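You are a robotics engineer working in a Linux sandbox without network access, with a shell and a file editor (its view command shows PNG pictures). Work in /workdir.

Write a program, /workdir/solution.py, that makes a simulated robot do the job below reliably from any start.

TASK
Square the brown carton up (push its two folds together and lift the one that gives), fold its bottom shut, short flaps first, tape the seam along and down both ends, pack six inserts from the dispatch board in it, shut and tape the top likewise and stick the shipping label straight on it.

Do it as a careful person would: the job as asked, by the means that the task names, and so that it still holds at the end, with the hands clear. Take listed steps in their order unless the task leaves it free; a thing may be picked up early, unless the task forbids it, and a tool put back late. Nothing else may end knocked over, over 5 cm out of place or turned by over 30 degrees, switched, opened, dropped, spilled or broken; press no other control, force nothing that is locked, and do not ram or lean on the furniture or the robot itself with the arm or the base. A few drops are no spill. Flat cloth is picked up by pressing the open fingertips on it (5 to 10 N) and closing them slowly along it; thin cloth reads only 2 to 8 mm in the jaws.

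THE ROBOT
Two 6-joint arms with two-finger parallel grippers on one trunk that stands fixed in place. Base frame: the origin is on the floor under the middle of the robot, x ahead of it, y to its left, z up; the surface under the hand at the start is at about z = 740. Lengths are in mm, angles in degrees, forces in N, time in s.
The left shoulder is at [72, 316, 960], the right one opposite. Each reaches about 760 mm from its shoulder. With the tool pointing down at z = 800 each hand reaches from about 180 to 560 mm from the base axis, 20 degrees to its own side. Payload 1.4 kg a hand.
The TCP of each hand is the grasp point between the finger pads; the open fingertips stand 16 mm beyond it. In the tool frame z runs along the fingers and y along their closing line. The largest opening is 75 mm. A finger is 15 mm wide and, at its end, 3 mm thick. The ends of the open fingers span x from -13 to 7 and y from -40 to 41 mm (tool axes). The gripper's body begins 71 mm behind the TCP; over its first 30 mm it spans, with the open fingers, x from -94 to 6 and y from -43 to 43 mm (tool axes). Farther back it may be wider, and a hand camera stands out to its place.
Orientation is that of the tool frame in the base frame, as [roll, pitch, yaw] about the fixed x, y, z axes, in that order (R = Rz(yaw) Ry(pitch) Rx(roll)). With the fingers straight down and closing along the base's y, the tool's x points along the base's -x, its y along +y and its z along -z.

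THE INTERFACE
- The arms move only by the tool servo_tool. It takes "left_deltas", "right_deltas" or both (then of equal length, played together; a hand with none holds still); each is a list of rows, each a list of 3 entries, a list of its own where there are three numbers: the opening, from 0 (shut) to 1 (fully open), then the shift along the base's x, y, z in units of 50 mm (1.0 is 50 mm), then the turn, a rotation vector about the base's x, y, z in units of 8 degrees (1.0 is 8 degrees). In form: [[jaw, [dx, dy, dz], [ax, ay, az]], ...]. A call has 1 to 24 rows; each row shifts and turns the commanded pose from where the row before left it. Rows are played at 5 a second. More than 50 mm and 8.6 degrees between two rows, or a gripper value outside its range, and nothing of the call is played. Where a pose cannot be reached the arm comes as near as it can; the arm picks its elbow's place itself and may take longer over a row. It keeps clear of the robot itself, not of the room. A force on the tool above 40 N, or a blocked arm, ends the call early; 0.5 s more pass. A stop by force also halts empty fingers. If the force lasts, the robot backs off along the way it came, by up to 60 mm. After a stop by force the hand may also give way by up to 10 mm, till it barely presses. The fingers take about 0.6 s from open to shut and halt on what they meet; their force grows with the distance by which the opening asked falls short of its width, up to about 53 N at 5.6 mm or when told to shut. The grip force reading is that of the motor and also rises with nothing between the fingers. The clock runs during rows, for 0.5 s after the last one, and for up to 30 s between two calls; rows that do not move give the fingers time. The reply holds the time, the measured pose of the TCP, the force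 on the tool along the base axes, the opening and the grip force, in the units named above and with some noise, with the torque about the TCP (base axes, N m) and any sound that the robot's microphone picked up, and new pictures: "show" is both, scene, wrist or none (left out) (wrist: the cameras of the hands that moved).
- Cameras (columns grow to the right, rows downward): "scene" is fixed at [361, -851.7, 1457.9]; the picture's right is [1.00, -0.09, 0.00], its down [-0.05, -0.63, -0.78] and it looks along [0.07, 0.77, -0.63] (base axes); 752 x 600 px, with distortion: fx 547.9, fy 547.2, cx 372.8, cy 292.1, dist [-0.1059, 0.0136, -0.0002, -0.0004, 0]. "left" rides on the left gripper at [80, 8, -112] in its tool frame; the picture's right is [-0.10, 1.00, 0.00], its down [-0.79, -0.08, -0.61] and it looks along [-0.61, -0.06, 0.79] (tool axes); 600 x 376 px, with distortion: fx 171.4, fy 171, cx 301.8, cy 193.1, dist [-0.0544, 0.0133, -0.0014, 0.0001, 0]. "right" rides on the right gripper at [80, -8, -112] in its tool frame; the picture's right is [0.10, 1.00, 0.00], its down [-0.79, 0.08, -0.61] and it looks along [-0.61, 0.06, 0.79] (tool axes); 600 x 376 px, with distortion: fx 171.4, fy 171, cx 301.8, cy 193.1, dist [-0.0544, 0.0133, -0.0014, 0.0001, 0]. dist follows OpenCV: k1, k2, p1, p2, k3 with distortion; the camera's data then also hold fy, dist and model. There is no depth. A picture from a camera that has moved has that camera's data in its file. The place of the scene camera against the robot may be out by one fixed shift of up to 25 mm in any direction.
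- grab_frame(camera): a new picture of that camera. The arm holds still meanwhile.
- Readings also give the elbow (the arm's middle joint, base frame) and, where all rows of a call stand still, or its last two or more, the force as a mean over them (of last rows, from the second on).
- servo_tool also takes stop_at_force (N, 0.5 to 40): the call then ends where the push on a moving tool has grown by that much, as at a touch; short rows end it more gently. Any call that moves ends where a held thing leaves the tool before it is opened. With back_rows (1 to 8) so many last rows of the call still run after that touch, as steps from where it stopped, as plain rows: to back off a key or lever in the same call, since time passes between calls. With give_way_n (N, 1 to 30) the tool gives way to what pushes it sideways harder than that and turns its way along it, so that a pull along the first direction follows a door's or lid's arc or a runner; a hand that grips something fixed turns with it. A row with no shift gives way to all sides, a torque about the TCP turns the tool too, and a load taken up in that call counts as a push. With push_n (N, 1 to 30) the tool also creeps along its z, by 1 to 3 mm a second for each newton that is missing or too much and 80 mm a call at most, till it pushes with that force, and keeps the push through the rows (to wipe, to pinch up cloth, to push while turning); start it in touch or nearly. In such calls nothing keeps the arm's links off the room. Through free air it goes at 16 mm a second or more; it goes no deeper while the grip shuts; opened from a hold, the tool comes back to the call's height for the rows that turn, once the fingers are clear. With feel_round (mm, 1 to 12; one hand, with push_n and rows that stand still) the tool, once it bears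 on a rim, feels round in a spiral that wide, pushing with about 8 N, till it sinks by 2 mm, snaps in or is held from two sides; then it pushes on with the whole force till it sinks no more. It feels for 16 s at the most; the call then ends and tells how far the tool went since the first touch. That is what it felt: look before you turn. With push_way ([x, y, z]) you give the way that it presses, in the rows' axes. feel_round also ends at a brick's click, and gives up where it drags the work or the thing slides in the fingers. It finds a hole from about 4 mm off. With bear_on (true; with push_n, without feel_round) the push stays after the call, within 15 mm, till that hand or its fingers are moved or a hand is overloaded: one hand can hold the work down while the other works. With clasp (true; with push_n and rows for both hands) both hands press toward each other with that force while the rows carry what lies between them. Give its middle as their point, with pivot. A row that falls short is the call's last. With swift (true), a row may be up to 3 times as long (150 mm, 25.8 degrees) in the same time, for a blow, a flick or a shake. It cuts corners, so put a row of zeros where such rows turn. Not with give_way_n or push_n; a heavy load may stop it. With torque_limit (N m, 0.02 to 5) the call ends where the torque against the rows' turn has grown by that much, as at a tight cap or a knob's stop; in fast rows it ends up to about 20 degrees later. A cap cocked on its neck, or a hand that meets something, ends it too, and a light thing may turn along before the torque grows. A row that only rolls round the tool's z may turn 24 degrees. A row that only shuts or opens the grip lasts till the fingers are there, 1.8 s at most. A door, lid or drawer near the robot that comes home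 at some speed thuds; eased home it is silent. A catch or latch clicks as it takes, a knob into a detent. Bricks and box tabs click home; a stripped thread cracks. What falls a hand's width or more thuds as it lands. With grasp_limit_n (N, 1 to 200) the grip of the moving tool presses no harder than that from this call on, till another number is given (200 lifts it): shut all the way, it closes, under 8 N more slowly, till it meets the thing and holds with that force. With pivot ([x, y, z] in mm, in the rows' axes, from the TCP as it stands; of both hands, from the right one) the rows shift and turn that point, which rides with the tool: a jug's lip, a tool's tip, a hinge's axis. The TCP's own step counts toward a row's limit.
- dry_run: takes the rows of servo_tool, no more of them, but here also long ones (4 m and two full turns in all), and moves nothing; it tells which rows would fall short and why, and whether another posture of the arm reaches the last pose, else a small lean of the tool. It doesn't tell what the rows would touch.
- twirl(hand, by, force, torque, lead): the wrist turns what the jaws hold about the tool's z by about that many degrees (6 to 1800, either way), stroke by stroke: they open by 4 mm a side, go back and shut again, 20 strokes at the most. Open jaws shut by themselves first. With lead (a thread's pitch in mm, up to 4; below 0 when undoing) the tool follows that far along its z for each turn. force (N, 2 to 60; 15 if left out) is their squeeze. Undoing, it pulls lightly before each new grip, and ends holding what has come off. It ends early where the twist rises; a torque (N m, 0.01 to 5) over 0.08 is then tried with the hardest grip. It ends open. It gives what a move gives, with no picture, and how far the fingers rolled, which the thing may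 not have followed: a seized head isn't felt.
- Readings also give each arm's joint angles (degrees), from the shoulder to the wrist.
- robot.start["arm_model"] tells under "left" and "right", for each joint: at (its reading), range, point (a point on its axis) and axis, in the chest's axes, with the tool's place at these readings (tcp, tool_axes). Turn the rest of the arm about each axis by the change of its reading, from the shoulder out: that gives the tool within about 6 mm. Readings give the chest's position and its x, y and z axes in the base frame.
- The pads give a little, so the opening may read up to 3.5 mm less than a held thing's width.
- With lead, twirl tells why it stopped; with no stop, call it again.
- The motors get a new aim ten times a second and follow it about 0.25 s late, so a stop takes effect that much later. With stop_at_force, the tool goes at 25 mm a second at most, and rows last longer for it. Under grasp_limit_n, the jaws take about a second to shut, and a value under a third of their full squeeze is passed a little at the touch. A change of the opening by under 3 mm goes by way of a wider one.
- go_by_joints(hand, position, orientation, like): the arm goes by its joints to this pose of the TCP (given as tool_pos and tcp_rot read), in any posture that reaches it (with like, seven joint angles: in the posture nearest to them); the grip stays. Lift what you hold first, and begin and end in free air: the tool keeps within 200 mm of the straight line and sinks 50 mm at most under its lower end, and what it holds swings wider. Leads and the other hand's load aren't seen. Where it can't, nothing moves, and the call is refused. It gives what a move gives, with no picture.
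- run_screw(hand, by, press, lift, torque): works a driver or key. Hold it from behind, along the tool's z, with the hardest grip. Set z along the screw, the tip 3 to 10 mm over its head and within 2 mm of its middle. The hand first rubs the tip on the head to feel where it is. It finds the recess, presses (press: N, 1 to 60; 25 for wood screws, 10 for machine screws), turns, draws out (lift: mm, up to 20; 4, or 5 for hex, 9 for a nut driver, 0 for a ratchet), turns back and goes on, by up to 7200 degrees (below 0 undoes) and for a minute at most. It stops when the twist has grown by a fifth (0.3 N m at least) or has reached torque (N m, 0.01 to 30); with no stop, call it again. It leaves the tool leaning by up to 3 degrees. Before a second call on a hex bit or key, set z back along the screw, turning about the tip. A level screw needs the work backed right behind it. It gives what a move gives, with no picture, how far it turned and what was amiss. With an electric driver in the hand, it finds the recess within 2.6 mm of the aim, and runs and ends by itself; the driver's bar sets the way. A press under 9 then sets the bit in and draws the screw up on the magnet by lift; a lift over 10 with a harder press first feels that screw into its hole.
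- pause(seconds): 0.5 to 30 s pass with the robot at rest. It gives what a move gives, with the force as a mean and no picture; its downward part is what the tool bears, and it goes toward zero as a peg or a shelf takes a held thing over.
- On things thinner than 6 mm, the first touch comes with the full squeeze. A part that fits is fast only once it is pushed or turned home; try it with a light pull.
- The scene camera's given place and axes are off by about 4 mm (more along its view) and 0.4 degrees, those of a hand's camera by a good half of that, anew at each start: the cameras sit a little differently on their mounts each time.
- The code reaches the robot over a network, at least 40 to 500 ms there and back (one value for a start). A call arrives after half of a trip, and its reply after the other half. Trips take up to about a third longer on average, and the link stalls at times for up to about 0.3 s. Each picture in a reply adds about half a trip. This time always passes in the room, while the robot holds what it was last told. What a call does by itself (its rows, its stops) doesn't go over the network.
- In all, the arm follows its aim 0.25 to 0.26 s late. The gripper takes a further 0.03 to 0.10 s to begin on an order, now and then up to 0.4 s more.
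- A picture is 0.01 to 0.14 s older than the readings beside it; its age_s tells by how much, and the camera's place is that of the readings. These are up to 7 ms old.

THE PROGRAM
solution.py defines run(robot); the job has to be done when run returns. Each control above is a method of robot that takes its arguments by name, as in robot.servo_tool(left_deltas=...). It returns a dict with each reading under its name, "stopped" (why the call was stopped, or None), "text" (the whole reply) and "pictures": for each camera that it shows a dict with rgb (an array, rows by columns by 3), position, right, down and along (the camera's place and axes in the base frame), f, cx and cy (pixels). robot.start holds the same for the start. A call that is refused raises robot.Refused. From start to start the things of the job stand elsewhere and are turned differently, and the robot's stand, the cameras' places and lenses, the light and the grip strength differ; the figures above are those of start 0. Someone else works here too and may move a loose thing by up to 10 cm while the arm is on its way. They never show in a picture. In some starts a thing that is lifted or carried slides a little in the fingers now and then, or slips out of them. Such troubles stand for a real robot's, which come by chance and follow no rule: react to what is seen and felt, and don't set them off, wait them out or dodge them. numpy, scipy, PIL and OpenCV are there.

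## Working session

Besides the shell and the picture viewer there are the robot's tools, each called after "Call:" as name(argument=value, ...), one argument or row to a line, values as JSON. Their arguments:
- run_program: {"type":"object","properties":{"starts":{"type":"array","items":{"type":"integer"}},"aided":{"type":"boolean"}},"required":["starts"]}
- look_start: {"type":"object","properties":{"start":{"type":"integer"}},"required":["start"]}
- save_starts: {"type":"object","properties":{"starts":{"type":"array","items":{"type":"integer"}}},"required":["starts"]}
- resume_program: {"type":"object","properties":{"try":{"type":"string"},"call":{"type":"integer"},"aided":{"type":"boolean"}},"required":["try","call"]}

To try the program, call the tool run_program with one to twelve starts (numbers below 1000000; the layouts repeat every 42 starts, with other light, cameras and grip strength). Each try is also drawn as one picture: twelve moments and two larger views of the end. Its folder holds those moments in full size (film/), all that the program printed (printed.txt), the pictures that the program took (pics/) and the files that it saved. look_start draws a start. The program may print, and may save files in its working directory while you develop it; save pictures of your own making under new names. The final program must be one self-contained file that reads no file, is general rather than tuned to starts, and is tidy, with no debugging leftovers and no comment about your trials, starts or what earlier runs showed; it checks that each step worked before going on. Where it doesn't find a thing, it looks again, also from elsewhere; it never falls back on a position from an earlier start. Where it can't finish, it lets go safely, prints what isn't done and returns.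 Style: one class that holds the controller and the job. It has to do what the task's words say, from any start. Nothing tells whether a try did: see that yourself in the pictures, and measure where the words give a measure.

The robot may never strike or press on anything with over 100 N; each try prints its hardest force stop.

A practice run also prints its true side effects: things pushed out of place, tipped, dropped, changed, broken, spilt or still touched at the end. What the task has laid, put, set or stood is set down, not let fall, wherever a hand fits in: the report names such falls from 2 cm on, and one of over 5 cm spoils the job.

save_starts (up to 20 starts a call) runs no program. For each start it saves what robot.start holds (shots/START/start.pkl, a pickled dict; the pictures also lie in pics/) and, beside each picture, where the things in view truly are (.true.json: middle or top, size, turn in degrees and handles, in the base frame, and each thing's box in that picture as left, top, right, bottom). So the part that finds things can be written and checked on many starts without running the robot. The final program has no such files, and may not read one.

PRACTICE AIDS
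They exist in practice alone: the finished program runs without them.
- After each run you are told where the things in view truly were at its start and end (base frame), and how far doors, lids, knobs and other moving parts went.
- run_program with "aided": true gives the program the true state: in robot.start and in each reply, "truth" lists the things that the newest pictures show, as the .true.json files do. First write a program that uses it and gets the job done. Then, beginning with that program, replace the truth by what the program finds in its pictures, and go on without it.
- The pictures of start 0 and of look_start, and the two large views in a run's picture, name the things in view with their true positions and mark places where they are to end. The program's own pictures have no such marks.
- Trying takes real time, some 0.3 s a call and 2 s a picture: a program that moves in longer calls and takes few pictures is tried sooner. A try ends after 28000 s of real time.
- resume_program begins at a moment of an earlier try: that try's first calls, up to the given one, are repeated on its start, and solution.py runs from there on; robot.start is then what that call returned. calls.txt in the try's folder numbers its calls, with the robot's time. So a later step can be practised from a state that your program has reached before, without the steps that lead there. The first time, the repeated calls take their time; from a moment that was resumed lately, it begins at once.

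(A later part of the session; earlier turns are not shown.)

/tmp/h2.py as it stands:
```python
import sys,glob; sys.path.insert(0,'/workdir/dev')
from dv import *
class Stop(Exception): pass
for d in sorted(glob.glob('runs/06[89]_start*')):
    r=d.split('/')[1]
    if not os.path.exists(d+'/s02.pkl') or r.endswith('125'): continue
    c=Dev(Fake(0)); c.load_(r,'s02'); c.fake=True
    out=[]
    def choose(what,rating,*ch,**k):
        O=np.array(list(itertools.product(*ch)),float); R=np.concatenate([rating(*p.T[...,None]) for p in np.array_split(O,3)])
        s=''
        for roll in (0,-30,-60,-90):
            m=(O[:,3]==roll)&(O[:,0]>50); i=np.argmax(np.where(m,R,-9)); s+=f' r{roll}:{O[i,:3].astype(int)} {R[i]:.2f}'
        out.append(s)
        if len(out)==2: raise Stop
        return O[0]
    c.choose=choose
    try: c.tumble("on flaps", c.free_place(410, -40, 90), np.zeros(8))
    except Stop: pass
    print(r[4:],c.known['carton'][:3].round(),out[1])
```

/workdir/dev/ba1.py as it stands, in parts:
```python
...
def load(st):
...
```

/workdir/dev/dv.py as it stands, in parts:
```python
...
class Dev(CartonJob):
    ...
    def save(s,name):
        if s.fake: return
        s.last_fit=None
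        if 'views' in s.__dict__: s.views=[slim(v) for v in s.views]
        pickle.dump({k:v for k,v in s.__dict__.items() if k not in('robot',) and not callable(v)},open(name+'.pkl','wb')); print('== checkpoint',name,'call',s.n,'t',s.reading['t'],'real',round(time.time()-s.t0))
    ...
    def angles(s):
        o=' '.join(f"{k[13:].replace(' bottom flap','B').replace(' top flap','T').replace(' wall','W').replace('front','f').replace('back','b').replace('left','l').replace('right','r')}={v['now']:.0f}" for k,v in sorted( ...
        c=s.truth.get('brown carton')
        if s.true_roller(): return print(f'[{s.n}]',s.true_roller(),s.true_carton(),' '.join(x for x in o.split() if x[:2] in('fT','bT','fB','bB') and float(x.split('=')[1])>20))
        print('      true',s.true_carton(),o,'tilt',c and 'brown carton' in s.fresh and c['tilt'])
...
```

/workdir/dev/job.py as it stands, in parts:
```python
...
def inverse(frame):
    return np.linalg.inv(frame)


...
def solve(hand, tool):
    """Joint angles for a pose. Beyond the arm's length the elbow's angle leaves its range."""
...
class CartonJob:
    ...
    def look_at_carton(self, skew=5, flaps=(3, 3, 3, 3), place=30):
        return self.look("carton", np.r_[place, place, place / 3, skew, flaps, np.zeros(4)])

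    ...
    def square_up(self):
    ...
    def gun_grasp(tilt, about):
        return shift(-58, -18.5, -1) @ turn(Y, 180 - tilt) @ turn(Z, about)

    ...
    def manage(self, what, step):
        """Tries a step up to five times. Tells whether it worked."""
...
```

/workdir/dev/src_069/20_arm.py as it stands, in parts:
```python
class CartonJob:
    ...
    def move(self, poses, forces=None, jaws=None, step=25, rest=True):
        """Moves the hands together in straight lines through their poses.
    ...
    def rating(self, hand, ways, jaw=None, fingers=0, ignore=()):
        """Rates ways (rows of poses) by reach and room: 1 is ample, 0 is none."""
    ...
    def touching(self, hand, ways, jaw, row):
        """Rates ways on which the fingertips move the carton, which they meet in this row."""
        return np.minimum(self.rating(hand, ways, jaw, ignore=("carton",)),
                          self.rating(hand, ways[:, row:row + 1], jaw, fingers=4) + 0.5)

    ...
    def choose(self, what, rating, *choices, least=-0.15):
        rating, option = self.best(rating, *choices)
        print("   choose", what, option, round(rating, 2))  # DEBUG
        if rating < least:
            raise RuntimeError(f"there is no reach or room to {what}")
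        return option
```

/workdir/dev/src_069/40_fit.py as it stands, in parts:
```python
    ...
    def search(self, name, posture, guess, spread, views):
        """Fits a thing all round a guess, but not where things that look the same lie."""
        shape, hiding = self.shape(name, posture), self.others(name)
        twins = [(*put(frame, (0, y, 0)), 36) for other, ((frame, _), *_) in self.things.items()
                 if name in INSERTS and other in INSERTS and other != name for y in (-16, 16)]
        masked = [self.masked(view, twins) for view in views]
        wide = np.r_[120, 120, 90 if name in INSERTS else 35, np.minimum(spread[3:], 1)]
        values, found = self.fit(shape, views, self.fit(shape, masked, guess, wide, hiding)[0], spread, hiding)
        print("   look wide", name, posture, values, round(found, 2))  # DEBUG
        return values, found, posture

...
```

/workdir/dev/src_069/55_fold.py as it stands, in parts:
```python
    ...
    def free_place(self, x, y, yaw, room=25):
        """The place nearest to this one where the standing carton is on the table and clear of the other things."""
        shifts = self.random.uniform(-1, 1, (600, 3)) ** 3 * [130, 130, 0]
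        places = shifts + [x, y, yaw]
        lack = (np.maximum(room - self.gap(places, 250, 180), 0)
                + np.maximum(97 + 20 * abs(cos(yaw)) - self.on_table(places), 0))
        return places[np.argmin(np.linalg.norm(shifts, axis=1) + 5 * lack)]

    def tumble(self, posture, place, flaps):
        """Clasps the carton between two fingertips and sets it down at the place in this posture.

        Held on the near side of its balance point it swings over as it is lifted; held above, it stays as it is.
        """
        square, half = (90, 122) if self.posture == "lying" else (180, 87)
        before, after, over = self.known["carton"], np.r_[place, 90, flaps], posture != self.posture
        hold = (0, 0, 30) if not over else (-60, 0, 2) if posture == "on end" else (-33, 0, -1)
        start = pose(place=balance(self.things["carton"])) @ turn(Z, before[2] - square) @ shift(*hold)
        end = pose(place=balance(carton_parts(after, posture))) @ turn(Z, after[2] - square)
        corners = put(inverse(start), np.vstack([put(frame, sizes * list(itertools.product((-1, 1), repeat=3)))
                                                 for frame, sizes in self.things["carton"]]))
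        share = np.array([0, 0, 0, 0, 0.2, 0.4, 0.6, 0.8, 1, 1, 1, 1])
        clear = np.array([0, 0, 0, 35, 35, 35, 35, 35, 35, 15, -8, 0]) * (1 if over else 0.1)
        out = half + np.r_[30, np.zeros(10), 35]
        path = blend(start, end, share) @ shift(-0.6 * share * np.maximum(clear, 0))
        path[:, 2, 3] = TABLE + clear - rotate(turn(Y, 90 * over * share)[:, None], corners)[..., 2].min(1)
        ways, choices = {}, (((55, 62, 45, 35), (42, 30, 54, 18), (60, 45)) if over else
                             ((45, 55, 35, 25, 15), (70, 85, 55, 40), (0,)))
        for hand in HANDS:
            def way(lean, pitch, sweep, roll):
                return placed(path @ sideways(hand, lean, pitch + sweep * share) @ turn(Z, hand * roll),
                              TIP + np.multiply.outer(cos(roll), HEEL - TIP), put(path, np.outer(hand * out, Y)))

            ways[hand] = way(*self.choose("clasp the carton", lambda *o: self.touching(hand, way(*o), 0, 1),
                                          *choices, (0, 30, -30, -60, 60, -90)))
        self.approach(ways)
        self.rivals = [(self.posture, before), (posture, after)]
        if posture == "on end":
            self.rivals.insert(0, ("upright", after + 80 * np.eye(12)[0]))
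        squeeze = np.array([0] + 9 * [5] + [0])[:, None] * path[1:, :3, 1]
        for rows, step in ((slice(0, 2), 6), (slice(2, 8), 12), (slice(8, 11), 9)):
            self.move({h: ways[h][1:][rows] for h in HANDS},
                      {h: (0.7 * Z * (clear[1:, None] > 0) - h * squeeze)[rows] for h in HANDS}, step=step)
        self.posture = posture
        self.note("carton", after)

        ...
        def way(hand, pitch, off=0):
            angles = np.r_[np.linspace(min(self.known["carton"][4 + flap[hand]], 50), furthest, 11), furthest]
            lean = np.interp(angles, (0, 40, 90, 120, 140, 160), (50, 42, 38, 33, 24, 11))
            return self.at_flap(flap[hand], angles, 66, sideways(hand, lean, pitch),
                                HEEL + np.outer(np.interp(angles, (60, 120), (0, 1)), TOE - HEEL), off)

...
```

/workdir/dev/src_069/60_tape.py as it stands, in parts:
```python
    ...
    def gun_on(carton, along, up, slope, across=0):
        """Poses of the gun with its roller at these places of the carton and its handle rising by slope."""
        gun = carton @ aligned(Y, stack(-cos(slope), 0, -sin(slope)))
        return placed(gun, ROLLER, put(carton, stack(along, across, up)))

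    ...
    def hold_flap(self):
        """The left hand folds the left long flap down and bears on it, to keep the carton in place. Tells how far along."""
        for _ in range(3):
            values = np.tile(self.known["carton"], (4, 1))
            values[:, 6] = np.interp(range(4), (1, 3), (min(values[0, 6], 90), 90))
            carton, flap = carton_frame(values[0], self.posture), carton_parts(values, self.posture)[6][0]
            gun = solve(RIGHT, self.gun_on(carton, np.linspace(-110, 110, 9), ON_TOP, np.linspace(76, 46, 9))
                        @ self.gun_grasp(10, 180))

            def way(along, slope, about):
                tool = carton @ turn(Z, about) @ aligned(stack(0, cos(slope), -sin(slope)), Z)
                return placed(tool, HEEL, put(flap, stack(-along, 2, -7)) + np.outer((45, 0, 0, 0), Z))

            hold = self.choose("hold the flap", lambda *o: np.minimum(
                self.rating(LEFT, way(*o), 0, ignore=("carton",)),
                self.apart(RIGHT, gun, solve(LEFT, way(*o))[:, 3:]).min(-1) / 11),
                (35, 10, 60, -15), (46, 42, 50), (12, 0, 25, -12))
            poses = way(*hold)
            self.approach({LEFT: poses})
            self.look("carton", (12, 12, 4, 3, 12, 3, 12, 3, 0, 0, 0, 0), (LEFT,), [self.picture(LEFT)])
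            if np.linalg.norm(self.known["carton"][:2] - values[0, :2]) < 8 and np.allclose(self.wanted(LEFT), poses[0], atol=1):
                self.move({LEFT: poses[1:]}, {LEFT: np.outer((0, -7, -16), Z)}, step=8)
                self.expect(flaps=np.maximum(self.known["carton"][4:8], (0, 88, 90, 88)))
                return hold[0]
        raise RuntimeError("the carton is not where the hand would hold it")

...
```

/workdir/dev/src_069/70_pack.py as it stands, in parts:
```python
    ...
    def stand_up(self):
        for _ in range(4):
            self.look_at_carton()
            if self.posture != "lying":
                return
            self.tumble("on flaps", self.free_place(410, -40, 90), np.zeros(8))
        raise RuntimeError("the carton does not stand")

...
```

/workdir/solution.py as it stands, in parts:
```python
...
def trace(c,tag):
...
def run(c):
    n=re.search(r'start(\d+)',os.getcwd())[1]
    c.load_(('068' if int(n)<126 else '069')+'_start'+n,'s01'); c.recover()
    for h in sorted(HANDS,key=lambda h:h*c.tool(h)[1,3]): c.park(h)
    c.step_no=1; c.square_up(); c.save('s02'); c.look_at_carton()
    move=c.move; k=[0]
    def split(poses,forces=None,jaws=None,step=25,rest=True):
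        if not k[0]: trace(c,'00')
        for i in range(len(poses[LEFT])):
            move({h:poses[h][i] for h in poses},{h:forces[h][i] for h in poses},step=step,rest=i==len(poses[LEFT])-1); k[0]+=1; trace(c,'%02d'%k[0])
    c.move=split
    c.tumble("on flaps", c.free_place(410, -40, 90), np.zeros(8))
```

```bash
cd /workdir; cat > /tmp/e1.py <<'E'
import sys; sys.path.insert(0,'/tmp'); from ed import *
sub('55_fold.py','''        Held on the near side of its balance point it swings over as it is lifted; held above, it stays as it is.
        """
        square, half = (90, 122) if self.posture == "lying" else (180, 87)
''','''        Held on the near side of its balance point it swings over as it is lifted; held above, it stays as it is.
        The hands turn with it and drag it past plumb by friction, so they turn back before it is set down.
        """
        square, half, firm = (90, 122, 6.5) if self.posture == "lying" else (180, 87, 5)
''')
sub('55_fold.py','''        out = half + np.r_[30, np.zeros(10), 35]
''','''        out, back = half + np.r_[30, np.zeros(10), 35], 3 * firm * over * (np.arange(12) > 8)
''')
sub('55_fold.py','pitch + sweep * share) @','pitch + sweep * share - back) @')
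sub('55_fold.py','''            ways[hand] = way(*self.choose("clasp the carton", lambda *o: self.touching(hand, way(*o), 0, 1),
                                          *choices, (0, 30, -30, -60, 60, -90)))
''','''            def rating(lean, *rest):
                slippery = (lean[:, 0] < 50) * (self.posture == "lying")
                return self.touching(hand, way(lean, *rest), 0, 1) - 0.5 * slippery

            ways[hand] = way(*self.choose("clasp the carton", rating, *choices, (0, 30, -30, -60, 60, -90), least=-0.4))
''')
sub('55_fold.py','[0] + 9 * [5] + [0]','[0] + 9 * [firm] + [0]')
sub('20_arm.py','''        if rating < least:''','''        if rating < least - 0.15 * self.failures:''')
sub('60_tape.py','''            gun = solve(RIGHT, self.gun_on(carton, np.linspace(-110, 110, 9), ON_TOP, np.linspace(76, 46, 9))
                        @ self.gun_grasp(10, 180))
''','''            gun = solve(RIGHT, self.gun_on(carton, np.linspace(-110, 110, 9), ON_TOP, np.linspace(76, 46, 9))
                        @ (inverse(self.held[RIGHT]) if self.load[RIGHT] else self.gun_grasp(10, 180)))
''')
sub('40_fit.py','''        wide = np.r_[120, 120, 90 if name in INSERTS else 35, np.minimum(spread[3:], 1)]
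''','''        reach, turned = 120 + 25 * self.failures, 90 if name in INSERTS else min(35 + 30 * self.failures, 90)
        wide = np.r_[reach, reach, turned, np.minimum(spread[3:], 1)]
''')
sub('70_pack.py','self.free_place(410, -40, 90)','self.free_place(420, -40, 90)')
E
python3 /tmp/e1.py && bash dev/build && python3 - <<'E'
s=open('/workdir/solution.py').read()
i=s.index('    move=c.move; k=[0]')
s=s[:i]+'''    move=c.move; k=[0]
    def split(*a,**kw):
        if not k[0]: trace(c,'00')
        move(*a,**kw); k[0]+=1
        if k[0]>1: trace(c,'%02d'%k[0])
    def split3(poses,forces=None,jaws=None,step=25,rest=True):
        if k[0]<2: return split(poses,forces,jaws,step,rest)
        split({h:poses[h][:2] for h in poses},{h:forces[h][:2] for h in poses},step=step)
        split({h:poses[h][2:] for h in poses},{h:forces[h][2:] for h in poses},step=step)
    c.move=split3
    c.tumble("on flaps", c.free_place(420, -40, 90), np.zeros(8)); c.angles()
'''
s=s.replace("c.step_no=1; c.square_up(); c.save('s02'); c.look_at_carton()","c.step_no=1; c.manage('square',c.square_up); c.failures=0; c.look_at_carton()")
open('/workdir/solution.py','w').write(s)
E
cat solution.py | tail -20; python3 /tmp/h2.py 2>&1 | cut -c1-140 | awk '{print $1,$(NF-4),$(NF-3),$(NF-2),$(NF-1),$NF}' | tr '\n' ';'
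```

```text
        W=[w for w in W if abs(w[1]-tip[1])<120]
        o+=f' | {NAME[h][0]} tip{tip.round()} e{c.error(h).round()} rel{(tip-W[0]).round() if W else None}'
    print(o,[round(T[k]['now']) for k in('left wall','right wall') if k in T])
@guarded
def run(c):
    n=re.search(r'start(\d+)',os.getcwd())[1]
    c.load_(('068' if int(n)<126 else '069')+'_start'+n,'s01'); c.recover()
    for h in sorted(HANDS,key=lambda h:h*c.tool(h)[1,3]): c.park(h)
    c.step_no=1; c.manage('square',c.square_up); c.failures=0; c.look_at_carton()
    move=c.move; k=[0]
    def split(*a,**kw):
        if not k[0]: trace(c,'00')
        move(*a,**kw); k[0]+=1
        if k[0]>1: trace(c,'%02d'%k[0])
    def split3(poses,forces=None,jaws=None,step=25,rest=True):
        if k[0]<2: return split(poses,forces,jaws,step,rest)
        split({h:poses[h][:2] for h in poses},{h:forces[h][:2] for h in poses},step=step)
        split({h:poses[h][2:] for h in poses},{h:forces[h][2:] for h in poses},step=step)
    c.move=split3
    c.tumble("on flaps", c.free_place(420, -40, 90), np.zeros(8)); c.angles()
start101 1.02 r-90:[55 54 45] 1.03;start106 0.28 r-90:[62 54 45] 1.03;start122 -0.26 r-90:[55 54 45] 1.02;start86 0.45 r-90:[62 42 45] 0.76;start87 0.01 r-90:[55 42 45] 1.03;start88 1.04 r-90:[55 42 45] 1.03;start89 0.06 r-90:[62 54 45] 1.03;start91 -0.26 r-90:[55 54 45] 0.74;start92 1.03 r-90:[55 42 45] 1.03;start94 1.04 r-90:[55 42 45] 1.04;start96 -0.23 r-90:[55 54 45] 0.91;start128 0.75 r-90:[55 18 60] -0.16;start139 1.02 r-90:[62 54 45] 1.03;start141 0.19 r-90:[62 54 45] 1.02;start144 -0.22 r-90:[55 42 45] 1.02;start146 -0.24 r-90:[55 54 45] 1.02;start150 0.57 r-90:[55 42 45] 1.03;start153 -0.24 r-90:[55 42 45] 0.99;start156 0.98 r-90:[55 42 45] 1.03;start159 1.03 r-90:[55 42 45] 1.03;start162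 0.73 r-90:[62 42 45] 1.02;start165 1.02 r-90:[55 42 45] 1.02;start167 1.02 r-90:[55 54 45] 1.02;
```

Call:
run_program(
  starts=[122,96,91,86,87,144,153,156,159,167,141,128],
  aided=true,
)

```text
start 122: the program ran to its end; ended at 210 s after 86 calls; force stops 0; side effects: none; picture: runs/071_start122/film.png
truly, at the start (base frame, mm): brown carton middle [385.0, -69.0, 742.0], turned -76.0 degrees; insert middle [487.0, 152.0, 765.0], turned -94.0 degrees; brown carton inside top [342.0, -80.0, 828.0], turned -76.0 degrees; insert middle [290.0, 250.0, 765.0], turned -94.0 degrees; insert middle [494.0, 233.0, 765.0], turned -96.0 degrees; insert middle [284.0, 169.0, 765.0], turned -97.0 degrees; insert middle [385.0, 160.0, 765.0], turned -93.0 degrees; insert middle [392.0, 242.0, 765.0], turned -95.0 degrees; shipping label middle [387.0, -583.0, 823.0], turned -86.0 degrees; brown carton left bottom flap middle [289.0, -57.0, 749.0], turned to 0.0 degrees (shut 90.0, open 0.0); brown carton front bottom flap middle [294.0, -92.0, 742.0], turned to 0.0 degrees (shut 90.0, open 0.0); brown carton left wall middle [376.0, -35.0, 749.0], turned to 2.0 degrees (shut 90.0, open 0.0); brown carton back bottom flap middle [336.0, -257.0, 752.0], turned to 0.0 degrees (shut 90.0, open 0.0); brown carton back wall middle [427.0, -234.0, 752.0], turned to 178.0 degrees (shut 90.0, open 0.0); brown carton left top flap middle [463.0, -13.0, 749.0], turned to 0.0 degrees (shut 90.0, open 0.0); brown carton front top flap middle [476.0, -46.0, 742.0], turned to 0.0 degrees (shut 90.0, open 0.0)
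truly, at the end (base frame, mm): brown carton middle [341.0, -43.0, 876.0], turned -91.0 degrees; insert middle [487.0, 152.0, 765.0], turned -94.0 degrees; brown carton inside top [427.0, -44.0, 921.0], turned -91.0 degrees; insert middle [290.0, 250.0, 765.0], turned -94.0 degrees; insert middle [494.0, 233.0, 765.0], turned -96.0 degrees; insert middle [284.0, 169.0, 765.0], turned -97.0 degrees; insert middle [385.0, 160.0, 765.0], turned -93.0 degrees; insert middle [392.0, 242.0, 765.0], turned -95.0 degrees; shipping label middle [387.0, -583.0, 823.0], turned -86.0 degrees; brown carton left wall middle [429.0, 76.0, 876.0], turned to 88.2 degrees (shut 90.0, open 0.0); brown carton right bottom flap middle [426.0, -168.0, 966.0], turned to -0.0 degrees (shut 90.0, open 0.0); brown carton right wall middle [426.0, -168.0, 876.0], turned to 88.2 degrees (shut 90.0, open 0.0); brown carton left bottom flap middle [429.0, 76.0, 966.0], turned to 0.0 degrees (shut 90.0, open 0.0); brown carton left top flap middle [429.0, 75.0, 787.0], turned to 1.0 degrees (shut 90.0, open 0.0); brown carton right top flap middle [426.0, -168.0, 787.0], turned to -0.0 degrees (shut 90.0, open 0.0); dispatch board middle [385.0, 201.0, 744.0], turned -95.0 degrees
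truly, parts that move: brown carton left bottom flap turns from 90 (shut) to 0 (open) degrees: 0 at the start, 0 to 0 on the way, 0 at the end; brown carton front bottom flap turns from 90 (shut) to 0 (open) degrees: 0 at the start, 0 to 0.6 on the way, 0.6 at the end; brown carton left wall turns from 90 (shut) to 0 (open) degrees: 2 at the start, 2 to 135 on the way, 88.2 at the end; brown carton back bottom flap turns from 90 (shut) to 0 (open) degrees: 0 at the start, 0 to 0 on the way, 0 at the end; brown carton back wall turns from 90 (shut) to 0 (open) degrees: 178 at the start, 45 to 178 on the way, 91.7 at the end; brown carton left top flap turns from 90 (shut) to 0 (open) degrees: 0 at the start, 0 to 1.2 on the way, 1 at the end; brown carton front top flap turns from 90 (shut) to 0 (open) degrees: 0 at the start, 0 to 0.1 on the way, 0.1 at the end; brown carton right wall turns from 90 (shut) to 0 (open) degrees: 2 at the start, 2 to 135 on the way, 88.2 at the end

start 96: the program ran to its end; ended at 279 s after 135 calls; force stops 0; side effects: none; picture: runs/071_start96/film.png
truly, at the start (base frame, mm): brown carton middle [385.0, -15.0, 742.0], turned -90.0 degrees; insert middle [409.0, 187.0, 765.0], turned -150.0 degrees; brown carton inside top [340.0, -15.0, 828.0], turned -90.0 degrees; insert middle [383.0, 406.0, 765.0], turned -150.0 degrees; insert middle [481.0, 227.0, 765.0], turned -152.0 degrees; insert middle [432.0, 316.0, 765.0], turned -151.0 degrees; insert middle [311.0, 366.0, 765.0], turned -153.0 degrees; insert middle [360.0, 277.0, 765.0], turned -149.0 degrees; shipping label middle [440.0, -535.0, 823.0], turned -90.0 degrees; brown carton left bottom flap middle [295.0, 20.0, 749.0], turned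 to 0.0 degrees (shut 90.0, open 0.0); brown carton front bottom flap middle [291.0, -15.0, 742.0], turned to 0.0 degrees (shut 90.0, open 0.0); dispatch board middle [394.0, 300.0, 744.0], turned -151.0 degrees; brown carton left wall middle [385.0, 20.0, 749.0], turned to 2.0 degrees (shut 90.0, open 0.0); brown carton back bottom flap middle [291.0, -185.0, 752.0], turned to 0.0 degrees (shut 90.0, open 0.0); brown carton left top flap middle [475.0, 20.0, 749.0], turned to 0.0 degrees (shut 90.0, open 0.0); brown carton back wall middle [385.0, -185.0, 752.0], turned to 178.0 degrees (shut 90.0, open 0.0)
truly, at the end (base frame, mm): brown carton middle [320.0, -36.0, 876.0], turned -89.0 degrees; insert middle [409.0, 187.0, 765.0], turned -150.0 degrees; brown carton inside top [407.0, -35.0, 921.0], turned -89.0 degrees; insert middle [383.0, 406.0, 765.0], turned -150.0 degrees; insert middle [481.0, 227.0, 765.0], turned -152.0 degrees; insert middle [311.0, 366.0, 765.0], turned -153.0 degrees; shipping label middle [440.0, -535.0, 823.0], turned -90.0 degrees; brown carton left wall middle [405.0, 81.0, 876.0], turned to 85.8 degrees (shut 90.0, open 0.0); brown carton right bottom flap middle [408.0, -163.0, 966.0], turned to -0.0 degrees (shut 90.0, open 0.0); brown carton right wall middle [408.0, -163.0, 876.0], turned to 85.8 degrees (shut 90.0, open 0.0); brown carton left bottom flap middle [405.0, 81.0, 966.0], turned to 0.0 degrees (shut 90.0, open 0.0); brown carton left top flap middle [405.0, 80.0, 787.0], turned to 0.3 degrees (shut 90.0, open 0.0); brown carton right top flap middle [408.0, -163.0, 787.0], turned to -0.0 degrees (shut 90.0, open 0.0); brown carton back bottom flap middle [493.0, -46.0, 970.0], turned to 0.1 degrees (shut 90.0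, open 0.0); brown carton back wall middle [493.0, -46.0, 876.0], turned to 94.2 degrees (shut 90.0, open 0.0); brown carton front bottom flap middle [320.0, -36.0, 970.0], turned to 0.8 degrees (shut 90.0, open 0.0)
truly, parts that move: brown carton left bottom flap turns from 90 (shut) to 0 (open) degrees: 0 at the start, 0 to 0 on the way, 0 at the end; brown carton front bottom flap turns from 90 (shut) to 0 (open) degrees: 0 at the start, 0 to 0.9 on the way, 0.8 at the end; brown carton left wall turns from 90 (shut) to 0 (open) degrees: 2 at the start, 2 to 135 on the way, 85.8 at the end; brown carton back bottom flap turns from 90 (shut) to 0 (open) degrees: 0 at the start, 0 to 0.1 on the way, 0.1 at the end; brown carton left top flap turns from 90 (shut) to 0 (open) degrees: 0 at the start, 0 to 0.3 on the way, 0.3 at the end; brown carton back wall turns from 90 (shut) to 0 (open) degrees: 178 at the start, 45 to 178 on the way, 94.2 at the end; brown carton right bottom flap turns from 90 (shut) to 0 (open) degrees: -0 at the start, -0 to 0.1 on the way, -0 at the end; brown carton right wall turns from 90 (shut) to 0 (open) degrees: 2 at the start, 2 to 135 on the way, 85.8 at the end

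start 91: the program ran to its end; ended at 163 s after 73 calls; force stops 0; side effects: none; picture: runs/071_start91/film.png
truly, at the start (base frame, mm): brown carton middle [395.0, 50.0, 742.0], turned -86.0 degrees; insert middle [501.0, 255.0, 765.0], turned 172.0 degrees; brown carton inside top [351.0, 47.0, 828.0], turned -86.0 degrees; insert middle [513.0, 356.0, 765.0], turned 173.0 degrees; insert middle [432.0, 366.0, 765.0], turned 175.0 degrees; insert middle [444.0, 467.0, 765.0], turned 171.0 degrees; insert middle [419.0, 265.0, 765.0], turned 174.0 degrees; insert middle [525.0, 457.0, 765.0], turned 174.0 degrees; shipping label middle [471.0, -482.0, 823.0], turned -96.0 degrees; brown carton left bottom flap middle [303.0, 79.0, 749.0], turned to 0.0 degrees (shut 90.0, open 0.0); brown carton front bottom flap middle [302.0, 43.0, 742.0], turned to 0.0 degrees (shut 90.0, open 0.0); brown carton left wall middle [393.0, 85.0, 749.0], turned to 2.0 degrees (shut 90.0, open 0.0); brown carton back bottom flap middle [313.0, -126.0, 752.0], turned to 0.0 degrees (shut 90.0, open 0.0); brown carton right bottom flap middle [319.0, -161.0, 745.0], turned to -0.0 degrees (shut 90.0, open 0.0); brown carton back wall middle [407.0, -120.0, 752.0], turned to 178.0 degrees (shut 90.0, open 0.0); dispatch board middle [473.0, 365.0, 744.0], turned 173.0 degrees
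truly, at the end (base frame, mm): brown carton middle [324.0, -46.0, 876.0], turned -93.0 degrees; insert middle [501.0, 255.0, 765.0], turned 172.0 degrees; brown carton inside top [411.0, -50.0, 921.0], turned -93.0 degrees; insert middle [419.0, 265.0, 765.0], turned 174.0 degrees; insert middle [525.0, 457.0, 765.0], turned 174.0 degrees; shipping label middle [471.0, -482.0, 823.0], turned -96.0 degrees; brown carton left wall middle [418.0, 72.0, 876.0], turned to 90.3 degrees (shut 90.0, open 0.0); brown carton right bottom flap middle [404.0, -172.0, 966.0], turned to -0.0 degrees (shut 90.0, open 0.0); brown carton right wall middle [404.0, -172.0, 876.0], turned to 90.3 degrees (shut 90.0, open 0.0); brown carton left bottom flap middle [418.0, 72.0, 966.0], turned to 0.0 degrees (shut 90.0, open 0.0); brown carton left top flap middle [418.0, 71.0, 787.0], turned to 1.1 degrees (shut 90.0, open 0.0); brown carton right top flap middle [404.0, -172.0, 787.0], turned to -0.0 degrees (shut 90.0, open 0.0); brown carton front bottom flap middle [325.0, -46.0, 970.0], turned to 0.8 degrees (shut 90.0, open 0.0); brown carton back wall middle [498.0, -54.0, 876.0], turned to 89.7 degrees (shut 90.0, open 0.0); brown carton back bottom flap middle [498.0, -54.0, 970.0], turned to 0.0 degrees (shut 90.0, open 0.0); blue tape gun middle [445.0, -339.0, 777.0], turned -4.0 degrees
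truly, parts that move: brown carton left bottom flap turns from 90 (shut) to 0 (open) degrees: 0 at the start, 0 to 0 on the way, 0 at the end; brown carton front bottom flap turns from 90 (shut) to 0 (open) degrees: 0 at the start, 0 to 0.8 on the way, 0.8 at the end; brown carton left wall turns from 90 (shut) to 0 (open) degrees: 2 at the start, 2 to 135 on the way, 90.3 at the end; brown carton back bottom flap turns from 90 (shut) to 0 (open) degrees: 0 at the start, 0 to 0 on the way, 0 at the end; brown carton right bottom flap turns from 90 (shut) to 0 (open) degrees: -0 at the start, -0 to -0 on the way, -0 at the end; brown carton back wall turns from 90 (shut) to 0 (open) degrees: 178 at the start, 45 to 178 on the way, 89.7 at the end; brown carton left top flap turns from 90 (shut) to 0 (open) degrees: 0 at the start, 0 to 3.9 on the way, 1.1 at the end; brown carton right wall turns from 90 (shut) to 0 (open) degrees: 2 at the start, 2 to 135 on the way, 90.3 at the end

start 86: the program ran to its end; ended at 182 s after 94 calls; force stops 0; side effects: none; picture: runs/071_start86/film.png
truly, at the start (base frame, mm): brown carton middle [338.0, -74.0, 742.0], turned -91.0 degrees; insert middle [540.0, 169.0, 765.0], turned 21.0 degrees; brown carton inside top [294.0, -73.0, 828.0], turned -91.0 degrees; insert middle [464.0, 137.0, 765.0], turned 24.0 degrees; insert middle [424.0, 230.0, 765.0], turned 23.0 degrees; insert middle [383.0, 324.0, 765.0], turned 22.0 degrees; insert middle [499.0, 263.0, 765.0], turned 25.0 degrees; insert middle [459.0, 357.0, 765.0], turned 24.0 degrees; shipping label middle [443.0, -583.0, 823.0], turned -91.0 degrees; brown carton left bottom flap middle [249.0, -37.0, 749.0], turned to 0.0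 degrees (shut 90.0, open 0.0); brown carton front bottom flap middle [245.0, -72.0, 742.0], turned to 0.0 degrees (shut 90.0, open 0.0); brown carton left wall middle [339.0, -39.0, 749.0], turned to 2.0 degrees (shut 90.0, open 0.0); dispatch board middle [463.0, 243.0, 744.0], turned 23.0 degrees; brown carton left top flap middle [429.0, -41.0, 749.0], turned to 0.0 degrees (shut 90.0, open 0.0); brown carton front top flap middle [432.0, -76.0, 742.0], turned to 0.0 degrees (shut 90.0, open 0.0); brown carton back bottom flap middle [241.0, -242.0, 752.0], turned to 0.0 degrees (shut 90.0, open 0.0)
truly, at the end (base frame, mm): brown carton middle [342.0, -81.0, 876.0], turned -93.0 degrees; insert middle [540.0, 169.0, 765.0], turned 21.0 degrees; brown carton inside top [428.0, -86.0, 921.0], turned -93.0 degrees; insert middle [464.0, 137.0, 765.0], turned 24.0 degrees; insert middle [424.0, 230.0, 765.0], turned 23.0 degrees; insert middle [383.0, 324.0, 765.0], turned 22.0 degrees; insert middle [499.0, 263.0, 765.0], turned 25.0 degrees; insert middle [459.0, 357.0, 765.0], turned 24.0 degrees; shipping label middle [443.0, -583.0, 823.0], turned -91.0 degrees; brown carton left wall middle [435.0, 37.0, 876.0], turned to 90.8 degrees (shut 90.0, open 0.0); brown carton right bottom flap middle [422.0, -206.0, 966.0], turned to 0.0 degrees (shut 90.0, open 0.0); brown carton right wall middle [422.0, -206.0, 876.0], turned to 90.8 degrees (shut 90.0, open 0.0); brown carton left bottom flap middle [435.0, 37.0, 966.0], turned to 0.2 degrees (shut 90.0, open 0.0); brown carton left top flap middle [435.0, 37.0, 787.0], turned to 0.0 degrees (shut 90.0, open 0.0); brown carton right top flap middle [422.0, -206.0, 787.0], turned to 0.0 degrees (shut 90.0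, open 0.0); brown carton front bottom flap middle [342.0, -81.0, 970.0], turned to 0.4 degrees (shut 90.0, open 0.0)
truly, parts that move: brown carton left bottom flap turns from 90 (shut) to 0 (open) degrees: 0 at the start, 0 to 0.2 on the way, 0.2 at the end; brown carton front bottom flap turns from 90 (shut) to 0 (open) degrees: 0 at the start, 0 to 0.4 on the way, 0.4 at the end; brown carton left wall turns from 90 (shut) to 0 (open) degrees: 2 at the start, 2 to 135 on the way, 90.8 at the end; brown carton left top flap turns from 90 (shut) to 0 (open) degrees: 0 at the start, 0 to 0 on the way, 0 at the end; brown carton front top flap turns from 90 (shut) to 0 (open) degrees: 0 at the start, 0 to 0.1 on the way, 0.1 at the end; brown carton back bottom flap turns from 90 (shut) to 0 (open) degrees: 0 at the start, 0 to 0 on the way, 0 at the end; brown carton right wall turns from 90 (shut) to 0 (open) degrees: 2 at the start, 2 to 135 on the way, 90.8 at the end; brown carton right bottom flap turns from 90 (shut) to 0 (open) degrees: -0 at the start, -0 to -0 on the way, 0 at the end

start 87: the program ran to its end; ended at 217 s after 97 calls; force stops 0; side effects: none; picture: runs/071_start87/film.png
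truly, at the start (base frame, mm): brown carton middle [410.0, 71.0, 742.0], turned -92.0 degrees; insert middle [483.0, 479.0, 765.0], turned 120.0 degrees; brown carton inside top [365.0, 73.0, 828.0], turned -92.0 degrees; insert middle [354.0, 301.0, 765.0], turned 121.0 degrees; insert middle [526.0, 410.0, 765.0], turned 123.0 degrees; insert middle [440.0, 356.0, 765.0], turned 122.0 degrees; insert middle [310.0, 370.0, 765.0], turned 123.0 degrees; insert middle [396.0, 425.0, 765.0], turned 124.0 degrees; shipping label middle [470.0, -433.0, 823.0], turned -91.0 degrees; brown carton front bottom flap middle [316.0, 75.0, 742.0], turned to 0.0 degrees (shut 90.0, open 0.0); brown carton left bottom flap middle [321.0, 110.0, 749.0], turned to 0.0 degrees (shut 90.0, open 0.0); brown carton back bottom flap middle [309.0, -95.0, 752.0], turned to 0.0 degrees (shut 90.0, open 0.0); brown carton left wall middle [411.0, 106.0, 749.0], turned to 2.0 degrees (shut 90.0, open 0.0); brown carton back wall middle [403.0, -99.0, 752.0], turned to 178.0 degrees (shut 90.0, open 0.0); dispatch board middle [422.0, 392.0, 744.0], turned 122.0 degrees; brown carton front top flap middle [504.0, 67.0, 742.0], turned to 0.0 degrees (shut 90.0, open 0.0)
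truly, at the end (base frame, mm): brown carton middle [319.0, -32.0, 876.0], turned -89.0 degrees; insert middle [483.0, 479.0, 765.0], turned 120.0 degrees; brown carton inside top [405.0, -30.0, 921.0], turned -89.0 degrees; insert middle [354.0, 301.0, 765.0], turned 121.0 degrees; insert middle [526.0, 410.0, 765.0], turned 123.0 degrees; insert middle [440.0, 356.0, 765.0], turned 122.0 degrees; insert middle [310.0, 370.0, 765.0], turned 123.0 degrees; insert middle [396.0, 425.0, 765.0], turned 124.0 degrees; shipping label middle [470.0, -433.0, 823.0], turned -91.0 degrees; brown carton left wall middle [404.0, 89.0, 876.0], turned to 88.2 degrees (shut 90.0, open 0.0); brown carton right bottom flap middle [407.0, -155.0, 966.0], turned to -0.0 degrees (shut 90.0, open 0.0); brown carton right wall middle [408.0, -155.0, 876.0], turned to 88.2 degrees (shut 90.0, open 0.0); brown carton left bottom flap middle [404.0, 89.0, 966.0], turned to 0.0 degrees (shut 90.0, open 0.0); brown carton left top flap middle [404.0, 88.0, 787.0], turned to 1.0 degrees (shut 90.0, open 0.0); brown carton right top flap middle [407.0, -155.0, 787.0], turned to -0.0 degrees (shut 90.0, open 0.0); blue tape gun middle [431.0, -293.0, 777.0], turned 1.0 degrees
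truly, parts that move: brown carton front bottom flap turns from 90 (shut) to 0 (open) degrees: 0 at the start, 0 to 0.3 on the way, 0.3 at the end; brown carton left bottom flap turns from 90 (shut) to 0 (open) degrees: 0 at the start, 0 to 0 on the way, 0 at the end; brown carton back bottom flap turns from 90 (shut) to 0 (open) degrees: 0 at the start, 0 to 0.1 on the way, 0.1 at the end; brown carton left wall turns from 90 (shut) to 0 (open) degrees: 2 at the start, 2 to 135 on the way, 88.2 at the end; brown carton back wall turns from 90 (shut) to 0 (open) degrees: 178 at the start, 45 to 178 on the way, 91.7 at the end; brown carton front top flap turns from 90 (shut) to 0 (open) degrees: 0 at the start, 0 to 0 on the way, -0 at the end; brown carton left top flap turns from 90 (shut) to 0 (open) degrees: 0 at the start, 0 to 3 on the way, 1 at the end; brown carton right bottom flap turns from 90 (shut) to 0 (open) degrees: -0 at the start, -0 to -0 on the way, -0 at the end

start 144: the program ran to its end; ended at 241 s after 107 calls; force stops 0; side effects: none; picture: runs/071_start144/film.png
truly, at the start (base frame, mm): brown carton middle [449.0, -78.0, 742.0], turned -94.0 degrees; insert middle [380.0, 284.0, 765.0], turned -22.0 degrees; brown carton inside top [404.0, -74.0, 828.0], turned -94.0 degrees; insert middle [495.0, 347.0, 765.0], turned -21.0 degrees; insert middle [456.0, 253.0, 765.0], turned -20.0 degrees; insert middle [418.0, 158.0, 765.0], turned -24.0 degrees; insert middle [419.0, 378.0, 765.0], turned -23.0 degrees; insert middle [342.0, 189.0, 765.0], turned -21.0 degrees; shipping label middle [520.0, -591.0, 823.0], turned -86.0 degrees; brown carton left bottom flap middle [362.0, -36.0, 749.0], turned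 to 0.0 degrees (shut 90.0, open 0.0); brown carton front bottom flap middle [355.0, -71.0, 742.0], turned to 0.0 degrees (shut 90.0, open 0.0); dispatch board middle [417.0, 265.0, 744.0], turned -22.0 degrees; brown carton back bottom flap middle [343.0, -240.0, 752.0], turned to 0.0 degrees (shut 90.0, open 0.0); brown carton left wall middle [451.0, -42.0, 749.0], turned to 2.0 degrees (shut 90.0, open 0.0); brown carton right bottom flap middle [345.0, -276.0, 745.0], turned to -0.0 degrees (shut 90.0, open 0.0); brown carton back wall middle [437.0, -247.0, 752.0], turned to 178.0 degrees (shut 90.0, open 0.0)
truly, at the end (base frame, mm): brown carton middle [334.0, -73.0, 876.0], turned -88.0 degrees; insert middle [380.0, 284.0, 765.0], turned -22.0 degrees; brown carton inside top [420.0, -71.0, 921.0], turned -88.0 degrees; insert middle [418.0, 158.0, 765.0], turned -24.0 degrees; insert middle [419.0, 378.0, 765.0], turned -23.0 degrees; insert middle [342.0, 189.0, 765.0], turned -21.0 degrees; shipping label middle [520.0, -591.0, 823.0], turned -86.0 degrees; brown carton left wall middle [417.0, 54.0, 876.0], turned to 92.4 degrees (shut 90.0, open 0.0); brown carton right wall middle [424.0, -189.0, 876.0], turned to 92.4 degrees (shut 90.0, open 0.0); brown carton right bottom flap middle [423.0, -189.0, 966.0], turned to -0.0 degrees (shut 90.0, open 0.0); brown carton left bottom flap middle [417.0, 54.0, 966.0], turned to 0.6 degrees (shut 90.0, open 0.0); brown carton left top flap middle [417.0, 54.0, 787.0], turned to 0.9 degrees (shut 90.0, open 0.0); brown carton right top flap middle [423.0, -189.0, 787.0], turned to -0.0 degrees (shut 90.0, open 0.0); brown carton front bottom flap middle [334.0, -73.0, 970.0], turned to 0.5 degrees (shut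 90.0, open 0.0); brown carton back wall middle [507.0, -61.0, 876.0], turned to 87.6 degrees (shut 90.0, open 0.0); brown carton back bottom flap middle [507.0, -61.0, 970.0], turned to 0.0 degrees (shut 90.0, open 0.0)
truly, parts that move: brown carton left bottom flap turns from 90 (shut) to 0 (open) degrees: 0 at the start, 0 to 0.6 on the way, 0.6 at the end; brown carton front bottom flap turns from 90 (shut) to 0 (open) degrees: 0 at the start, 0 to 0.6 on the way, 0.5 at the end; brown carton back bottom flap turns from 90 (shut) to 0 (open) degrees: 0 at the start, 0 to 0 on the way, 0 at the end; brown carton left wall turns from 90 (shut) to 0 (open) degrees: 2 at the start, 2 to 135 on the way, 92.4 at the end; brown carton right bottom flap turns from 90 (shut) to 0 (open) degrees: -0 at the start, -0 to -0 on the way, -0 at the end; brown carton back wall turns from 90 (shut) to 0 (open) degrees: 178 at the start, 45 to 178 on the way, 87.6 at the end; brown carton right wall turns from 90 (shut) to 0 (open) degrees: 2 at the start, 2 to 135 on the way, 92.4 at the end; brown carton left top flap turns from 90 (shut) to 0 (open) degrees: 0 at the start, 0 to 1 on the way, 0.9 at the end

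start 153: the program ran to its end; ended at 198 s after 87 calls; force stops 0; side effects: none; picture: runs/071_start153/film.png
truly, at the start (base frame, mm): brown carton middle [468.0, -9.0, 742.0], turned -97.0 degrees; insert middle [378.0, 240.0, 765.0], turned 76.0 degrees; brown carton inside top [424.0, -4.0, 828.0], turned -97.0 degrees; insert middle [396.0, 320.0, 765.0], turned 78.0 degrees; insert middle [477.0, 217.0, 765.0], turned 77.0 degrees; insert middle [495.0, 297.0, 765.0], turned 79.0 degrees; insert middle [577.0, 195.0, 765.0], turned 78.0 degrees; insert middle [595.0, 275.0, 765.0], turned 75.0 degrees; shipping label middle [473.0, -526.0, 823.0], turned -89.0 degrees; brown carton back bottom flap middle [354.0, -166.0, 752.0], turned to 0.0 degrees (shut 90.0, open 0.0); brown carton front bottom flap middle [375.0, 2.0, 742.0], turned to 0.0 degrees (shut 90.0, open 0.0); dispatch board middle [490.0, 256.0, 744.0], turned 77.0 degrees; brown carton left bottom flap middle [384.0, 37.0, 749.0], turned to 0.0 degrees (shut 90.0, open 0.0); brown carton back wall middle [448.0, -178.0, 752.0], turned to 178.0 degrees (shut 90.0, open 0.0); brown carton left wall middle [473.0, 26.0, 749.0], turned to 2.0 degrees (shut 90.0, open 0.0); brown carton back top flap middle [541.0, -189.0, 752.0], turned to 0.0 degrees (shut 90.0, open 0.0)
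truly, at the end (base frame, mm): brown carton middle [340.0, -52.0, 876.0], turned -92.0 degrees; insert middle [378.0, 240.0, 765.0], turned 76.0 degrees; brown carton inside top [427.0, -55.0, 921.0], turned -92.0 degrees; insert middle [396.0, 320.0, 765.0], turned 78.0 degrees; insert middle [477.0, 217.0, 765.0], turned 77.0 degrees; insert middle [495.0, 297.0, 765.0], turned 79.0 degrees; insert middle [577.0, 195.0, 765.0], turned 78.0 degrees; insert middle [595.0, 275.0, 765.0], turned 75.0 degrees; shipping label middle [473.0, -526.0, 823.0], turned -89.0 degrees; brown carton left wall middle [431.0, 67.0, 876.0], turned to 89.6 degrees (shut 90.0, open 0.0); brown carton right wall middle [423.0, -177.0, 876.0], turned to 89.6 degrees (shut 90.0, open 0.0); brown carton right bottom flap middle [422.0, -177.0, 966.0], turned to -0.0 degrees (shut 90.0, open 0.0); brown carton left bottom flap middle [431.0, 66.0, 966.0], turned to 0.2 degrees (shut 90.0, open 0.0); brown carton left top flap middle [431.0, 67.0, 787.0], turned to -0.0 degrees (shut 90.0, open 0.0); brown carton right top flap middle [422.0, -177.0, 787.0], turned to -0.0 degrees (shut 90.0, open 0.0); brown carton front bottom flap middle [340.0, -52.0, 970.0], turned to 0.2 degrees (shut 90.0, open 0.0)
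truly, parts that move: brown carton back bottom flap turns from 90 (shut) to 0 (open) degrees: 0 at the start, 0 to 0 on the way, 0 at the end; brown carton front bottom flap turns from 90 (shut) to 0 (open) degrees: 0 at the start, 0 to 0.2 on the way, 0.2 at the end; brown carton left bottom flap turns from 90 (shut) to 0 (open) degrees: 0 at the start, 0 to 0.2 on the way, 0.2 at the end; brown carton back wall turns from 90 (shut) to 0 (open) degrees: 178 at the start, 45 to 178 on the way, 88.2 at the end; brown carton left wall turns from 90 (shut) to 0 (open) degrees: 2 at the start, 2 to 135 on the way, 89.6 at the end; brown carton back top flap turns from 90 (shut) to 0 (open) degrees: 0 at the start, 0 to 0 on the way, 0 at the end; brown carton left top flap turns from 90 (shut) to 0 (open) degrees: 0 at the start, 0 to 0 on the way, -0 at the end; brown carton front top flap turns from 90 (shut) to 0 (open) degrees: 0 at the start, 0 to 0 on the way, 0 at the end

start 156: the program ran to its end; ended at 167 s after 73 calls; force stops 0; side effects: none; picture: runs/071_start156/film.png
truly, at the start (base frame, mm): brown carton middle [493.0, 76.0, 742.0], turned -101.0 degrees; insert middle [419.0, 292.0, 765.0], turned 82.0 degrees; brown carton inside top [449.0, 85.0, 828.0], turned -101.0 degrees; insert middle [631.0, 349.0, 765.0], turned 81.0 degrees; insert middle [520.0, 280.0, 765.0], turned 83.0 degrees; insert middle [429.0, 374.0, 765.0], turned 84.0 degrees; insert middle [530.0, 361.0, 765.0], turned 85.0 degrees; insert middle [621.0, 267.0, 765.0], turned 84.0 degrees; shipping label middle [538.0, -440.0, 823.0], turned -88.0 degrees; brown carton back bottom flap middle [367.0, -72.0, 752.0], turned to 0.0 degrees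 (shut 90.0, open 0.0); brown carton front bottom flap middle [401.0, 95.0, 742.0], turned to 0.0 degrees (shut 90.0, open 0.0); brown carton left bottom flap middle [411.0, 128.0, 749.0], turned to 0.0 degrees (shut 90.0, open 0.0); brown carton back wall middle [460.0, -90.0, 752.0], turned to 178.0 degrees (shut 90.0, open 0.0); brown carton left wall middle [500.0, 111.0, 749.0], turned to 2.0 degrees (shut 90.0, open 0.0); dispatch board middle [529.0, 320.0, 744.0], turned 83.0 degrees; brown carton back top flap middle [552.0, -109.0, 752.0], turned to 0.0 degrees (shut 90.0, open 0.0)
truly, at the end (base frame, mm): brown carton middle [331.0, -43.0, 876.0], turned -91.0 degrees; insert middle [419.0, 292.0, 765.0], turned 82.0 degrees; brown carton inside top [418.0, -45.0, 921.0], turned -91.0 degrees; insert middle [631.0, 349.0, 765.0], turned 81.0 degrees; insert middle [520.0, 280.0, 765.0], turned 83.0 degrees; insert middle [429.0, 374.0, 765.0], turned 84.0 degrees; insert middle [530.0, 361.0, 765.0], turned 85.0 degrees; insert middle [621.0, 267.0, 765.0], turned 84.0 degrees; shipping label middle [538.0, -440.0, 823.0], turned -88.0 degrees; brown carton left wall middle [421.0, 76.0, 876.0], turned to 89.2 degrees (shut 90.0, open 0.0); brown carton right bottom flap middle [415.0, -168.0, 966.0], turned to 0.0 degrees (shut 90.0, open 0.0); brown carton right wall middle [415.0, -168.0, 876.0], turned to 89.2 degrees (shut 90.0, open 0.0); brown carton left bottom flap middle [421.0, 76.0, 966.0], turned to 0.0 degrees (shut 90.0, open 0.0); brown carton left top flap middle [421.0, 76.0, 787.0], turned to 0.0 degrees (shut 90.0, open 0.0); brown carton right top flap middle [415.0, -168.0, 787.0], turned to 0.0 degrees (shut 90.0, open 0.0);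 brown carton back bottom flap middle [505.0, -49.0, 970.0], turned to 0.0 degrees (shut 90.0, open 0.0)
truly, parts that move: brown carton back bottom flap turns from 90 (shut) to 0 (open) degrees: 0 at the start, 0 to 0 on the way, 0 at the end; brown carton front bottom flap turns from 90 (shut) to 0 (open) degrees: 0 at the start, 0 to 1.3 on the way, 1.1 at the end; brown carton left bottom flap turns from 90 (shut) to 0 (open) degrees: 0 at the start, 0 to 0 on the way, 0 at the end; brown carton back wall turns from 90 (shut) to 0 (open) degrees: 178 at the start, 45 to 178 on the way, 90.7 at the end; brown carton left wall turns from 90 (shut) to 0 (open) degrees: 2 at the start, 2 to 135 on the way, 89.2 at the end; brown carton back top flap turns from 90 (shut) to 0 (open) degrees: 0 at the start, 0 to 0 on the way, 0 at the end; brown carton left top flap turns from 90 (shut) to 0 (open) degrees: 0 at the start, 0 to 0 on the way, 0 at the end; brown carton front top flap turns from 90 (shut) to 0 (open) degrees: 0 at the start, 0 to 0.4 on the way, 0.4 at the end

start 159: the program ran to its end; ended at 339 s after 151 calls; force stops 0; side effects: none; picture: runs/071_start159/film.png
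truly, at the start (base frame, mm): brown carton middle [381.0, 12.0, 742.0], turned -8.0 degrees; insert middle [586.0, 268.0, 765.0], turned 41.0 degrees; brown carton inside top [374.0, -32.0, 828.0], turned -8.0 degrees; insert middle [456.0, 286.0, 765.0], turned 43.0 degrees; insert middle [387.0, 360.0, 765.0], turned 42.0 degrees; insert middle [446.0, 416.0, 765.0], turned 44.0 degrees; insert middle [516.0, 342.0, 765.0], turned 45.0 degrees; insert middle [526.0, 211.0, 765.0], turned 44.0 degrees; shipping label middle [503.0, -527.0, 823.0], turned -92.0 degrees; brown carton left bottom flap middle [333.0, -72.0, 749.0], turned to 0.0 degrees (shut 90.0, open 0.0); brown carton left wall middle [346.0, 17.0, 749.0], turned to 2.0 degrees (shut 90.0, open 0.0); brown carton front bottom flap middle [367.0, -81.0, 742.0], turned to 0.0 degrees (shut 90.0, open 0.0); brown carton left top flap middle [359.0, 106.0, 749.0], turned to 0.0 degrees (shut 90.0, open 0.0); brown carton front top flap middle [394.0, 105.0, 742.0], turned to 0.0 degrees (shut 90.0, open 0.0); brown carton back bottom flap middle [535.0, -106.0, 752.0], turned to 0.0 degrees (shut 90.0, open 0.0); brown carton back wall middle [549.0, -13.0, 752.0], turned to 178.0 degrees (shut 90.0, open 0.0)
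truly, at the end (base frame, mm): brown carton middle [310.0, -25.0, 876.0], turned -94.0 degrees; insert middle [586.0, 268.0, 765.0], turned 41.0 degrees; brown carton inside top [396.0, -32.0, 921.0], turned -94.0 degrees; insert middle [456.0, 286.0, 765.0], turned 43.0 degrees; insert middle [387.0, 360.0, 765.0], turned 42.0 degrees; insert middle [446.0, 416.0, 765.0], turned 44.0 degrees; insert middle [516.0, 342.0, 765.0], turned 45.0 degrees; insert middle [526.0, 212.0, 765.0], turned 44.0 degrees; shipping label middle [503.0, -527.0, 823.0], turned -92.0 degrees; brown carton left wall middle [405.0, 87.0, 876.0], turned to 88.0 degrees (shut 90.0, open 0.0); brown carton right wall middle [387.0, -156.0, 876.0], turned to 88.0 degrees (shut 90.0, open 0.0); brown carton left bottom flap middle [405.0, 87.0, 966.0], turned to 0.2 degrees (shut 90.0, open 0.0); brown carton right bottom flap middle [387.0, -155.0, 966.0], turned to 1.3 degrees (shut 90.0, open 0.0); brown carton left top flap middle [405.0, 86.0, 787.0], turned to 1.1 degrees (shut 90.0, open 0.0); brown carton right top flap middle [387.0, -156.0, 787.0], turned to 0.2 degrees (shut 90.0, open 0.0); brown carton back wall middle [483.0, -44.0, 876.0], turned to 92.0 degrees (shut 90.0, open 0.0)
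truly, parts that move: brown carton left bottom flap turns from 90 (shut) to 0 (open) degrees: 0 at the start, 0 to 0.2 on the way, 0.2 at the end; brown carton left wall turns from 90 (shut) to 0 (open) degrees: 2 at the start, 2 to 135 on the way, 88 at the end; brown carton front bottom flap turns from 90 (shut) to 0 (open) degrees: 0 at the start, 0 to 0.2 on the way, 0.1 at the end; brown carton left top flap turns from 90 (shut) to 0 (open) degrees: 0 at the start, 0 to 2.3 on the way, 1.1 at the end; brown carton front top flap turns from 90 (shut) to 0 (open) degrees: 0 at the start, 0 to 0.4 on the way, 0.4 at the end; brown carton back bottom flap turns from 90 (shut) to 0 (open) degrees: 0 at the start, 0 to 0.4 on the way, 0.3 at the end; brown carton back wall turns from 90 (shut) to 0 (open) degrees: 178 at the start, 45 to 178 on the way, 92 at the end; brown carton back top flap turns from 90 (shut) to 0 (open) degrees: 0 at the start, 0 to 0.1 on the way, 0.1 at the end

start 167: the program ran to its end; ended at 187 s after 91 calls; force stops 0; side effects: none; picture: runs/071_start167/film.png
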